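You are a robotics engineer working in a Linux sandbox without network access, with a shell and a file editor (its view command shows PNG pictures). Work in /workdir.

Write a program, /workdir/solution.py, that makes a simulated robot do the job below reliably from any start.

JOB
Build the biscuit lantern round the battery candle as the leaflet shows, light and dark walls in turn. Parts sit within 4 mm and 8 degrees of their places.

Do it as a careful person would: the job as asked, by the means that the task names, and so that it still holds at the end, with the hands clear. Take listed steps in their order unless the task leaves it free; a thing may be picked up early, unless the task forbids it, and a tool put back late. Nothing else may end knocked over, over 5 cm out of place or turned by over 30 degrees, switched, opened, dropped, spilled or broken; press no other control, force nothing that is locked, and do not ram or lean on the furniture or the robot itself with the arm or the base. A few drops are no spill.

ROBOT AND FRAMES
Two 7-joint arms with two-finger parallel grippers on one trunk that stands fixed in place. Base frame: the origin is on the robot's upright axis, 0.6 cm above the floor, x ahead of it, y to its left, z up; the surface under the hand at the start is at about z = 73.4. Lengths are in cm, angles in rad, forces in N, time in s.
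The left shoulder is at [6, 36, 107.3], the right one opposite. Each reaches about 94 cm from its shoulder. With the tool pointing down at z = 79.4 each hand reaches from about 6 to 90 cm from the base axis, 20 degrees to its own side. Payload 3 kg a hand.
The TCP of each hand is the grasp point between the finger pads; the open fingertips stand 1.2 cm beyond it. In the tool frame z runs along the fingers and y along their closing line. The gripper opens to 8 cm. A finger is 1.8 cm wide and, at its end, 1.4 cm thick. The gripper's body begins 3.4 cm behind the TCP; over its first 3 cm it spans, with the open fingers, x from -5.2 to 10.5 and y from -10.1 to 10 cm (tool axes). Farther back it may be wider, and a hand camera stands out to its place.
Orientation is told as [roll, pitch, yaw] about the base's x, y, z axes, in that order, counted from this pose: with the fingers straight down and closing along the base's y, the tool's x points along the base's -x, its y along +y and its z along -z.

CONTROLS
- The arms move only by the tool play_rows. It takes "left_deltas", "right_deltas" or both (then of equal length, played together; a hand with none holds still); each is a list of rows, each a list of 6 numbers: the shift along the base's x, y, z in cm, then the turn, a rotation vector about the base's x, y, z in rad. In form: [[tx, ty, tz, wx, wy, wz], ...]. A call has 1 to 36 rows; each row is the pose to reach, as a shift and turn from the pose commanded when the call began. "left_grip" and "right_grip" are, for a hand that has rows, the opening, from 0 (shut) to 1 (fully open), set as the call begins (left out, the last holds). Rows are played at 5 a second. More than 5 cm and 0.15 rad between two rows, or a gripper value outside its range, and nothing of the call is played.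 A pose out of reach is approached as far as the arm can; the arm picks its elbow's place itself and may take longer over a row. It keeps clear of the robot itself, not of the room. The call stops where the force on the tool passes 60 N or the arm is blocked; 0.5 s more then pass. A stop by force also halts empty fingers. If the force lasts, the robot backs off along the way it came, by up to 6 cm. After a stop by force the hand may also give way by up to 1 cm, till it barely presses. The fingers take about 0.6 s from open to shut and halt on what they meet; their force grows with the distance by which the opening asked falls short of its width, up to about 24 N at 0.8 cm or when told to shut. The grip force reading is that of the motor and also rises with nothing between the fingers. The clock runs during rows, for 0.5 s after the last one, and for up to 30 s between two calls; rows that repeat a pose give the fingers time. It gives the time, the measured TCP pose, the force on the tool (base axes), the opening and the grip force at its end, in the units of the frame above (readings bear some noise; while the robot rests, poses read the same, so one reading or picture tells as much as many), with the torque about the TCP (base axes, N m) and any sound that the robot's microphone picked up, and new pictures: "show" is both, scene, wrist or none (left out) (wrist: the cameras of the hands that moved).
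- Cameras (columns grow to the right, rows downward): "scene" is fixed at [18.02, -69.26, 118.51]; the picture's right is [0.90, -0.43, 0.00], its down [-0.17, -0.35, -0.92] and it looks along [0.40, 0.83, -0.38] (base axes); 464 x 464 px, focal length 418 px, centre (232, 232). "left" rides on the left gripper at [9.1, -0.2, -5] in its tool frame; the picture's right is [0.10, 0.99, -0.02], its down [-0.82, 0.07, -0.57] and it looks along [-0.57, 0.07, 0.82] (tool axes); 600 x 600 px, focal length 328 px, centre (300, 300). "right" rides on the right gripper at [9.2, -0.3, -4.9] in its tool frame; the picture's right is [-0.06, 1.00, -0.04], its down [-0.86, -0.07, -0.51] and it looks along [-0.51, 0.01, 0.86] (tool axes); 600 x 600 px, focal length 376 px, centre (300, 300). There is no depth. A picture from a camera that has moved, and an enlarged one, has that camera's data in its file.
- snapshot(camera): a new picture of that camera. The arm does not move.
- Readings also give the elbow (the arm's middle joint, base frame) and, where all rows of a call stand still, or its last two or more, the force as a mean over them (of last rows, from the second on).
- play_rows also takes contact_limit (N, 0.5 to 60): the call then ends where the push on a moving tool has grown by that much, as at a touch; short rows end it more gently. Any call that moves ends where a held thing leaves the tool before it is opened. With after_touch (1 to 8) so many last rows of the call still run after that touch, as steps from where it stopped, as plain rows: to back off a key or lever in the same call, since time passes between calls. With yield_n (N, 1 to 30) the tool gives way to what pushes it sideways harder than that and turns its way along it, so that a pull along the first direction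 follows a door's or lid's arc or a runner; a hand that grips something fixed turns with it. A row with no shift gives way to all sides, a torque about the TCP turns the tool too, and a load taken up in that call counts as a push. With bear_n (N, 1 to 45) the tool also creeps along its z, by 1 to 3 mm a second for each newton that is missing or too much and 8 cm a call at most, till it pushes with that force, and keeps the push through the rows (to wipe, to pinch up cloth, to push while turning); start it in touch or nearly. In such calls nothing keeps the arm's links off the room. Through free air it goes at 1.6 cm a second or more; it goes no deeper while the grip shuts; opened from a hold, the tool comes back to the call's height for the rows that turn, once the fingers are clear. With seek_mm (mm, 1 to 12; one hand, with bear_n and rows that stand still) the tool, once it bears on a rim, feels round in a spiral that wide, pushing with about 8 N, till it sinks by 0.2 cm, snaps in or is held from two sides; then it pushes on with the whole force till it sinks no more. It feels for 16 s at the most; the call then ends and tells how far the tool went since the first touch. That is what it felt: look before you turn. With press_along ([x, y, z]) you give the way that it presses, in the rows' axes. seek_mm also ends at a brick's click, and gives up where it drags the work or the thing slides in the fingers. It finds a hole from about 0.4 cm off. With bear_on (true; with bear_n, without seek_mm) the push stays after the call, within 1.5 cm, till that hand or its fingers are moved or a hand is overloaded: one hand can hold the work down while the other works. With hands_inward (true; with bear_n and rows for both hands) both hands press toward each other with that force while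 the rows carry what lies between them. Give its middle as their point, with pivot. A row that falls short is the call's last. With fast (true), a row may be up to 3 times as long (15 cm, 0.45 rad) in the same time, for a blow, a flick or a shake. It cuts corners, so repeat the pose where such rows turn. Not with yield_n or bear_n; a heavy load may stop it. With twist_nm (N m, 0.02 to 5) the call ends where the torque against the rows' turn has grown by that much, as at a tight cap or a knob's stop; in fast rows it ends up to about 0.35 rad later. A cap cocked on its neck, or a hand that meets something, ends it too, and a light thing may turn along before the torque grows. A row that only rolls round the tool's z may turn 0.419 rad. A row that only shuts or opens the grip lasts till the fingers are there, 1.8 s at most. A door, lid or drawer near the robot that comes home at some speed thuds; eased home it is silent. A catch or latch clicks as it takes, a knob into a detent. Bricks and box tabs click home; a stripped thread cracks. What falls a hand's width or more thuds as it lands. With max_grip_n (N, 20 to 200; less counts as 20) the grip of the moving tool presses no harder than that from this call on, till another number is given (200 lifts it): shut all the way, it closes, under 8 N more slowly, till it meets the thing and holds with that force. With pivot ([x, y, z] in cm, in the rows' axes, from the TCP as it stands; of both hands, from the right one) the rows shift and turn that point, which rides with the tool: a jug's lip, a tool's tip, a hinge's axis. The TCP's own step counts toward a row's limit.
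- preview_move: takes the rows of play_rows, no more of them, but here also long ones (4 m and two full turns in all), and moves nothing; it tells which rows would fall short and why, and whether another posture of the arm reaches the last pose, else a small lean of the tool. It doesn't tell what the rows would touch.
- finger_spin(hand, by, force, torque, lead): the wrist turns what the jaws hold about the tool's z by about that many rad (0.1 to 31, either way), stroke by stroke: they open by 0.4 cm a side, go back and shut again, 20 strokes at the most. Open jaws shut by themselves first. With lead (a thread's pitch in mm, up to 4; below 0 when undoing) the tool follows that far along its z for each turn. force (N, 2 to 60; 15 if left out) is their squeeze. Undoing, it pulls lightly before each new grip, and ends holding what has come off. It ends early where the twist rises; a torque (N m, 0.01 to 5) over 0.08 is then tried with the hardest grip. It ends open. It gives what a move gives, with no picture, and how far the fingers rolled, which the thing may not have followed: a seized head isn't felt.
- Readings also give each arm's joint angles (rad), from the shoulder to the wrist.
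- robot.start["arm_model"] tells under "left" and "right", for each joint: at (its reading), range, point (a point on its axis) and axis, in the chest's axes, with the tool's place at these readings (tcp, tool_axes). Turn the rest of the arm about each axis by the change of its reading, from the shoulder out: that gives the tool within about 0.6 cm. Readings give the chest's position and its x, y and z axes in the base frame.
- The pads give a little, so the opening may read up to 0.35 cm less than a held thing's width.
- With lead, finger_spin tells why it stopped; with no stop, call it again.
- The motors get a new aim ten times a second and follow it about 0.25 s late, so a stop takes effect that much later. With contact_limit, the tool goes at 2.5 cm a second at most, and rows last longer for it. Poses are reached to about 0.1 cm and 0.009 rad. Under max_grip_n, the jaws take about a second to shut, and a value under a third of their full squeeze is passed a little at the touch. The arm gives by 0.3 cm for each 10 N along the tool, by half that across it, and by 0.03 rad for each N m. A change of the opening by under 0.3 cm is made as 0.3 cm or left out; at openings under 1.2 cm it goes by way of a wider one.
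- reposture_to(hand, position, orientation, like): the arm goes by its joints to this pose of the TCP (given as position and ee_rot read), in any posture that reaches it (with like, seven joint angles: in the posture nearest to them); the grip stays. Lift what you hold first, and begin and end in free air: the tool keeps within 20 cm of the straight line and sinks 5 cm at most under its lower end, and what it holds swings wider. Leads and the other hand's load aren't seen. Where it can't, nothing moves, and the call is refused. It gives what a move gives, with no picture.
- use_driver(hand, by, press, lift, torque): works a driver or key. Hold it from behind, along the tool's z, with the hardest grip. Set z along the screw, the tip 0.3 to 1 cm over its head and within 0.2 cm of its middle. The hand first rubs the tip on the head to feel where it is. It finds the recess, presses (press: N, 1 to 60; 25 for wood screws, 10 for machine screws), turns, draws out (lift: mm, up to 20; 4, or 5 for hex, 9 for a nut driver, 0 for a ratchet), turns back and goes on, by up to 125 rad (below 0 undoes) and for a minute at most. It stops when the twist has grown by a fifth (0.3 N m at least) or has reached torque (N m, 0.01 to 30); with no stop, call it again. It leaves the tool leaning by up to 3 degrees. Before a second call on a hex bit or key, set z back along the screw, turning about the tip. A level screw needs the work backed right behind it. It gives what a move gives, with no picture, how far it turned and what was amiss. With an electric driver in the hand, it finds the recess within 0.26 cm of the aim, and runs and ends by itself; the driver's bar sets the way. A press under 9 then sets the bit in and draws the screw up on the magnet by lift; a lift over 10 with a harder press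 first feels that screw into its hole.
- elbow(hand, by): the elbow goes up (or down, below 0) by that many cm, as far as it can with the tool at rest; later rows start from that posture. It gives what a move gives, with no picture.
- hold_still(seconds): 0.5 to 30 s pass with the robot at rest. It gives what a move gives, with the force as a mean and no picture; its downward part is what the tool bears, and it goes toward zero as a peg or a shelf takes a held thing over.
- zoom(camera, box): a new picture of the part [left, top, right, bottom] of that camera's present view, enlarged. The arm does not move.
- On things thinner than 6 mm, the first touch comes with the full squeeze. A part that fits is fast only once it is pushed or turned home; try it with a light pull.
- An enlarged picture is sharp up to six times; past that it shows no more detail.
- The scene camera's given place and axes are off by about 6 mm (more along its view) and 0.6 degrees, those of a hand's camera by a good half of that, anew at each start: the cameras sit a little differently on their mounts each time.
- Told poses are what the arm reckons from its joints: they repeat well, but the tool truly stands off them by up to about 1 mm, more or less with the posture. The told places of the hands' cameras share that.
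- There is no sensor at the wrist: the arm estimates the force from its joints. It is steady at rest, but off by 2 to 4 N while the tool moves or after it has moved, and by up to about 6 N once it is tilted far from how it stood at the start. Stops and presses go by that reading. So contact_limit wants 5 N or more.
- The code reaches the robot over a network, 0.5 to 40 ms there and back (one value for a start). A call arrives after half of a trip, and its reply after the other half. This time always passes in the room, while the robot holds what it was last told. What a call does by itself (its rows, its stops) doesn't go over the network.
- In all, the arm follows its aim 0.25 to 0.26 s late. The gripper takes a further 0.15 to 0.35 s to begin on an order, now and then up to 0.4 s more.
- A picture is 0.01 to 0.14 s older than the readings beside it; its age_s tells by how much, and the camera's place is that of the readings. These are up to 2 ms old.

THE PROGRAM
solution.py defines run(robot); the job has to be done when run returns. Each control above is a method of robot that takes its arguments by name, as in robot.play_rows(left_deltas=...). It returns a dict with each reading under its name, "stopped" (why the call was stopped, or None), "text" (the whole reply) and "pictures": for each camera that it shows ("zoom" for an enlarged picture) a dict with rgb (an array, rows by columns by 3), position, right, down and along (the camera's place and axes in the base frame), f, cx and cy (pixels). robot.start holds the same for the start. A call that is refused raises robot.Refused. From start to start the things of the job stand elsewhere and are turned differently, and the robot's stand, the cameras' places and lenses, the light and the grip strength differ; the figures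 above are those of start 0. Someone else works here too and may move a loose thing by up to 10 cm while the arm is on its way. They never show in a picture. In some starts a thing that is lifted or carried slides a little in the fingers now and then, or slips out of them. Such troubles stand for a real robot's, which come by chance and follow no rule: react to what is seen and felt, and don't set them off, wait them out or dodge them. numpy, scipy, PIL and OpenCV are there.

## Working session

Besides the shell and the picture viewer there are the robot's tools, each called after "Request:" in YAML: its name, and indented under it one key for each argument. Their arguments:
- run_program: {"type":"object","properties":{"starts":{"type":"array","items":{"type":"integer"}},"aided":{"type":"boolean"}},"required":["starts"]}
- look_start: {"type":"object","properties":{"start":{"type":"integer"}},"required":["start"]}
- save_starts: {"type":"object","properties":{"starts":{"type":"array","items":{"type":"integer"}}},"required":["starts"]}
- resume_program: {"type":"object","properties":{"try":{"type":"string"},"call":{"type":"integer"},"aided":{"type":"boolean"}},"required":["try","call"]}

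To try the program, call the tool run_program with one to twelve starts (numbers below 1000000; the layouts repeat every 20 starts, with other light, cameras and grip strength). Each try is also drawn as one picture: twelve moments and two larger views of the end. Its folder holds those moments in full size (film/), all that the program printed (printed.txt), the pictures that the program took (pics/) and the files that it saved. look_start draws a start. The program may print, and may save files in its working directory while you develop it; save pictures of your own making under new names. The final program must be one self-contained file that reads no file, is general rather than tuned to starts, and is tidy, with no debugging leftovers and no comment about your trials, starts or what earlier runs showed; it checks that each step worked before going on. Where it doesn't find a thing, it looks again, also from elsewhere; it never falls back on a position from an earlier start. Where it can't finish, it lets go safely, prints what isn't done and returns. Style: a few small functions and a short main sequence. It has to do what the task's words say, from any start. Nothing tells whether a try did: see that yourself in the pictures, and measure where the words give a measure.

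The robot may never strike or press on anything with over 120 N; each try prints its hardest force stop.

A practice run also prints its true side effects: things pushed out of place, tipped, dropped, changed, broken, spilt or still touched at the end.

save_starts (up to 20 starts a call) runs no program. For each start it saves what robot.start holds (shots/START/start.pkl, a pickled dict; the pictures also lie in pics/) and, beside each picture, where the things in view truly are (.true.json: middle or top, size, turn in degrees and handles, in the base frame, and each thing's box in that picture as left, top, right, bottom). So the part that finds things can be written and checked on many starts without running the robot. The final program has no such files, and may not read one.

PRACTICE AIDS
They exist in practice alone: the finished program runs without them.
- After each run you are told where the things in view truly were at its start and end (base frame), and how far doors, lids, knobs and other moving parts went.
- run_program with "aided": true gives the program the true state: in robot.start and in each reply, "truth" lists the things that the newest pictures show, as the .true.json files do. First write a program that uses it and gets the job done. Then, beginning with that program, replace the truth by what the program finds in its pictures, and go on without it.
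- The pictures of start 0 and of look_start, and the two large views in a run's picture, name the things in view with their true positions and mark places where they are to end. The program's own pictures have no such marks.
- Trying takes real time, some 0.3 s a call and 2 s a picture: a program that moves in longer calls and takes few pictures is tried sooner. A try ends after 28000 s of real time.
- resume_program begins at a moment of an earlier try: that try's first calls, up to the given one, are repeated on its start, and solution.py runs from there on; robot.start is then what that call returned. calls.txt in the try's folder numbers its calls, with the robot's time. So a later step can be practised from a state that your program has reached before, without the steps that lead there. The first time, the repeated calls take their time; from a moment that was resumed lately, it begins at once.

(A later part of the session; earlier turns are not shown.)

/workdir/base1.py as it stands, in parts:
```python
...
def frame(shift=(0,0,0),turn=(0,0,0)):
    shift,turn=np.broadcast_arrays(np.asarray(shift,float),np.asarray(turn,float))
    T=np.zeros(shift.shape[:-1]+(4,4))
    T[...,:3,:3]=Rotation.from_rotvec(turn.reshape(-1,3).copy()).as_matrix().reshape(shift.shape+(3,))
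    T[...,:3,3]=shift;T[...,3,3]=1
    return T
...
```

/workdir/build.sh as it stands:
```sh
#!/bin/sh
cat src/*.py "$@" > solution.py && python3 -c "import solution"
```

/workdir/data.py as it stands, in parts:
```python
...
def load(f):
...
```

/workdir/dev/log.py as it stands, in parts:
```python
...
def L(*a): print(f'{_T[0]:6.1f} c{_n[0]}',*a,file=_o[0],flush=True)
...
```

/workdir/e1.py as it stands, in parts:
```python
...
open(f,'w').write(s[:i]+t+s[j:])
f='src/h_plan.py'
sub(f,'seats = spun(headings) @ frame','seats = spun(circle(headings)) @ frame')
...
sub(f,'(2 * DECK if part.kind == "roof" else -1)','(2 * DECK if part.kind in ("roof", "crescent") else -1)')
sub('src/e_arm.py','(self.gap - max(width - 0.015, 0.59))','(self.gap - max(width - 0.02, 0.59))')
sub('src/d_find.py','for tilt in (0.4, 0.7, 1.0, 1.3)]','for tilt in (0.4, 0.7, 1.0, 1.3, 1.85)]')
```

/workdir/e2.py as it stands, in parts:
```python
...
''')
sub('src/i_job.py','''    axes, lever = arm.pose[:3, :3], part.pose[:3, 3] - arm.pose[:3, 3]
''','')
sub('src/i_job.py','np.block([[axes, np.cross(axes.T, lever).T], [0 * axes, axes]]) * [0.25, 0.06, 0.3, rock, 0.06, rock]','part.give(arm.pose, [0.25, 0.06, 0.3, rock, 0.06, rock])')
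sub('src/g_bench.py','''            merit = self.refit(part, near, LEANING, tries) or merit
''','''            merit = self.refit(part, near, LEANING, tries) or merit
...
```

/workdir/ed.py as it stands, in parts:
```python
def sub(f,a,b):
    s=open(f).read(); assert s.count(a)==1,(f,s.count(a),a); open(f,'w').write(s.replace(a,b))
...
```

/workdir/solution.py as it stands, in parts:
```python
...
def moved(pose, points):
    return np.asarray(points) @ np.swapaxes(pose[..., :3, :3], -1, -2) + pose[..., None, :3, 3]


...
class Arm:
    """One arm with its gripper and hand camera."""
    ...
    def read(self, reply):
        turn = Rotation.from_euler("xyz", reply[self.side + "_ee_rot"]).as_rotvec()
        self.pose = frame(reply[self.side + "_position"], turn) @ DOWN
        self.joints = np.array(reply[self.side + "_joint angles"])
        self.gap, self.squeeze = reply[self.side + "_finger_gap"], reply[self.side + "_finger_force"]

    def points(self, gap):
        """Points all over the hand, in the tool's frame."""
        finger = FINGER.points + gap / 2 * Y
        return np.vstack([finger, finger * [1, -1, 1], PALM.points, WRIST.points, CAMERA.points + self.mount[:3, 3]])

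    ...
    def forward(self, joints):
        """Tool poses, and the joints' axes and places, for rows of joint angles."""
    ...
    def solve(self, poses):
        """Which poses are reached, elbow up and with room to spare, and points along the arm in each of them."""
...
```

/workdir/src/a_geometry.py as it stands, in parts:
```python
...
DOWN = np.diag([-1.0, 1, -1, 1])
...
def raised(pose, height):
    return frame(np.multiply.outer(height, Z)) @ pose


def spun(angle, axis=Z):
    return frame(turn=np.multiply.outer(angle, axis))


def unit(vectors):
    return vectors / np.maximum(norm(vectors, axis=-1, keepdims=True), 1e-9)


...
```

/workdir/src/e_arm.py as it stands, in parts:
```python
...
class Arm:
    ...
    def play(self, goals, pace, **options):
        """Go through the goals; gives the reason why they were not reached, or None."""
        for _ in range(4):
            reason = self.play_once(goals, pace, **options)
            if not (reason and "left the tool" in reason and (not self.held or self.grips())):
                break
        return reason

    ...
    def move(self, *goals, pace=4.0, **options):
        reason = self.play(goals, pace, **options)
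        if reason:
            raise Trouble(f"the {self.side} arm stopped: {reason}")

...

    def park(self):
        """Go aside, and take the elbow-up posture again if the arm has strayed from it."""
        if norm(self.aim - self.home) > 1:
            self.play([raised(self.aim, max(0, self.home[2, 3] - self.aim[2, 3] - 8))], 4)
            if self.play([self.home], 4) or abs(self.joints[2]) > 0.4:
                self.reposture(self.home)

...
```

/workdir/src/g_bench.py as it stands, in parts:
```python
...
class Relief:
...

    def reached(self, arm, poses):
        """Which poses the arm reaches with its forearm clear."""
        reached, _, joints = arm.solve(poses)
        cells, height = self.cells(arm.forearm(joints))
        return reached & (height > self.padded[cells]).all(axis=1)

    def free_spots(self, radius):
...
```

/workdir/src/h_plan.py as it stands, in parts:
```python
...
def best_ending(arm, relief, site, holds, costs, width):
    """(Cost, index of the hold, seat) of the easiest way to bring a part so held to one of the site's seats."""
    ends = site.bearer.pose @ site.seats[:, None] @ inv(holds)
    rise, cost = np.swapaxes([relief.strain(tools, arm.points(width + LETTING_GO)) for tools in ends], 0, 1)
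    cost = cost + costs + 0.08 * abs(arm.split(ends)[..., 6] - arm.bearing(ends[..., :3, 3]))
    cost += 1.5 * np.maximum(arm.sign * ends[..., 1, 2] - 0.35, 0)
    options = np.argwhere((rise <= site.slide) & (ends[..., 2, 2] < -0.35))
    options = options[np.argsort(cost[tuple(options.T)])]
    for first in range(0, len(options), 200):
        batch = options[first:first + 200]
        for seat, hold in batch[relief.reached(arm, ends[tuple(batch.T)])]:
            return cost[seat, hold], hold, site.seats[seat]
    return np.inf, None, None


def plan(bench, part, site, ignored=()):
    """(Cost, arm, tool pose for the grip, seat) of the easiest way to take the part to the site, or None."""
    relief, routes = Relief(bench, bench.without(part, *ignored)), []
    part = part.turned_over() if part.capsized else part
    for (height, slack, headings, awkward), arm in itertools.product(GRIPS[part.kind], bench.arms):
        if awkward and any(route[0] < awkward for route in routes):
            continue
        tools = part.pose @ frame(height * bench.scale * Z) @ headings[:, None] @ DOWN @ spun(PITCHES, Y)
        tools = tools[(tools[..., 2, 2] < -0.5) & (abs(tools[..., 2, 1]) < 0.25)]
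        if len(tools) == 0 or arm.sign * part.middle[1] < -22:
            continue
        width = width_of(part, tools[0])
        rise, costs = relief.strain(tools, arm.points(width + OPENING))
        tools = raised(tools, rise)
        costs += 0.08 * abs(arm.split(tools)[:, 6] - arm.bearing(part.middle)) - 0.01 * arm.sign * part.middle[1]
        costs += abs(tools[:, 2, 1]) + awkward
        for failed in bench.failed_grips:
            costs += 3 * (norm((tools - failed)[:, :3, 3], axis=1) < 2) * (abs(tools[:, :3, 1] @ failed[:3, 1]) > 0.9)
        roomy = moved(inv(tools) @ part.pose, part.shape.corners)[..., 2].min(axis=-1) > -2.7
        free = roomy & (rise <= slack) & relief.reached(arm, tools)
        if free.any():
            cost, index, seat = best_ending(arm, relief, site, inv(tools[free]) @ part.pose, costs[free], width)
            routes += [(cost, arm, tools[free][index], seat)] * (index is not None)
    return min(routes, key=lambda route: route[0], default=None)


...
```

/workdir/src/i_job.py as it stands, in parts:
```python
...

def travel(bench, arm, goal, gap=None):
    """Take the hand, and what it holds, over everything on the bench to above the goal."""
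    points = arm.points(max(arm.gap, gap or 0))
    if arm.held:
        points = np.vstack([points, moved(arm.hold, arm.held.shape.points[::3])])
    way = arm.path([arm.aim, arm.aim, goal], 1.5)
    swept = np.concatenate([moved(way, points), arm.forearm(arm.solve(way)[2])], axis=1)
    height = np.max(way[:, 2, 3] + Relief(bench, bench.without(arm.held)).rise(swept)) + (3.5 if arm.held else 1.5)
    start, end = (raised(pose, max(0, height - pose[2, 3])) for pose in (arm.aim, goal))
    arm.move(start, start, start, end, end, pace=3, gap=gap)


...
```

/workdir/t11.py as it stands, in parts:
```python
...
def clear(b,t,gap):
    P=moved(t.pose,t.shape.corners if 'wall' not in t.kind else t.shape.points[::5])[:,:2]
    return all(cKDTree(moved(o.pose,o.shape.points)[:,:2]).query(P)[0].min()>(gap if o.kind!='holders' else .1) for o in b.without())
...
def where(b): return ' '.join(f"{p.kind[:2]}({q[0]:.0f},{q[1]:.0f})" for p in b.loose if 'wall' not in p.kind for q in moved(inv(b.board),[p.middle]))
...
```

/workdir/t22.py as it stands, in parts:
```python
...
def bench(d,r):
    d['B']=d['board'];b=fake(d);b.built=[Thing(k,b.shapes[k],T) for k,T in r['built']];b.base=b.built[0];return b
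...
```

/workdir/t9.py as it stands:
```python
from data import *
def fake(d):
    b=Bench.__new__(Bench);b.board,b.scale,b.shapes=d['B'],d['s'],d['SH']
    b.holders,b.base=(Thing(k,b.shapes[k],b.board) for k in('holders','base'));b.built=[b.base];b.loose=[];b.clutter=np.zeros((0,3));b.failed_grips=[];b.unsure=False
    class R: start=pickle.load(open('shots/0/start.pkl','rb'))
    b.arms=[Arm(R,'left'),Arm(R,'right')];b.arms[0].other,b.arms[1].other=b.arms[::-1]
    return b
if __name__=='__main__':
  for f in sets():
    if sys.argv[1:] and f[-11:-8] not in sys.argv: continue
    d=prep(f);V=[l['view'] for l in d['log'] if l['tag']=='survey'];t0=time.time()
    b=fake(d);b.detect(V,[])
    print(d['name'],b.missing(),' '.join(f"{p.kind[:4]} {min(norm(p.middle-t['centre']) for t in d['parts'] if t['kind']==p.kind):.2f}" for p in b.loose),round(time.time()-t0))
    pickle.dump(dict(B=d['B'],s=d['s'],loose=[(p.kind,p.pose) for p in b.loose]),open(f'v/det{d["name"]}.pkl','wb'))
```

Request:
run_program:
  starts: [863]

```text
start 863: the program ran to its end; ended at 959 s after 645 calls; force stops 0; side effects: none; picture: runs/031_start863/film.png
truly, at the start (base frame, cm): battery candle middle [38.3, 35.5, 77.3], turned -114.0 degrees; star wall middle [43.0, 40.4, 79.9], turned 101.0 degrees; arch wall middle [44.3, 33.2, 79.9], turned -96.0 degrees; star wall middle [53.2, 40.7, 79.9], turned 96.0 degrees; arch wall middle [51.6, 31.4, 79.9], turned -100.0 degrees; star wall middle [63.0, 41.1, 79.9], turned 102.0 degrees; arch wall middle [59.2, 33.3, 79.9], turned 95.0 degrees; lantern roof middle [70.0, -7.4, 78.9], turned 63.0 degrees; large ring biscuit middle [71.5, 17.9, 76.2], turned 153.0 degrees; small ring biscuit middle [40.6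, 2.4, 76.2], turned 42.0 degrees; meringue dome middle [45.2, 2.9, 76.7], turned 99.0 degrees; crescent topper middle [47.3, -8.9, 78.6], turned -103.0 degrees; lantern base middle [58.4, 16.2, 77.1], turned -84.0 degrees; folded teal t-shirt middle [52.5, 65.0, 77.3], turned -82.0 degrees; folded teal t-shirt middle [53.2, 64.3, 75.3], turned -85.0 degrees; wooden parts board middle [56.4, 16.0, 75.7], turned -84.0 degrees
truly, at the end (base frame, cm): battery candle middle [58.3, 16.2, 79.2], turned -99.0 degrees; star wall middle [61.1, 12.4, 81.8], turned -144.0 degrees; arch wall middle [55.5, 20.0, 81.8], turned -143.0 degrees; star wall middle [53.5, 15.6, 81.8], turned 97.0 degrees; arch wall middle [63.0, 16.7, 81.8], turned 97.0 degrees; star wall middle [60.2, 20.6, 81.8], turned 157.0 degrees; arch wall middle [56.4, 11.8, 81.8], turned 157.0 degrees; lantern roof middle [58.3, 16.3, 88.8], turned 156.0 degrees; large ring biscuit middle [58.3, 16.3, 87.5], turned -89.0 degrees; small ring biscuit middle [58.3, 16.2, 88.8], turned 27.0 degrees; meringue dome middle [58.3, 16.3, 90.6], turned 142.0 degrees; crescent topper middle [58.3, 16.3, 92.7], turned -84.0 degrees; cookie pack middle [49.3, -35.2, 76.3], turned -88.0 degrees; brown carton left bottom flap middle [50.9, -48.5, 75.4], turned to 0.0 degrees (shut 90.0, open 0.0); brown carton front bottom flap middle [50.9, -52.0, 74.8], turned to 0.0 degrees (shut 90.0, open 0.0); brown carton left wall middle [59.4, -47.5, 75.4], turned to 2.0 degrees (shut 90.0, open 0.0)
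truly, parts that move: brown carton left wall turns from 90 (shut) to 0 (open) degrees: 2 at the start, 2 to 2 on the way, 2 at the end; brown carton left bottom flap turns from 90 (shut) to 0 (open) degrees: 0 at the start, 0 to 0 on the way, 0 at the end; brown carton front bottom flap turns from 90 (shut) to 0 (open) degrees: 0 at the start, 0 to 0 on the way, 0 at the end
The lantern is built.
```

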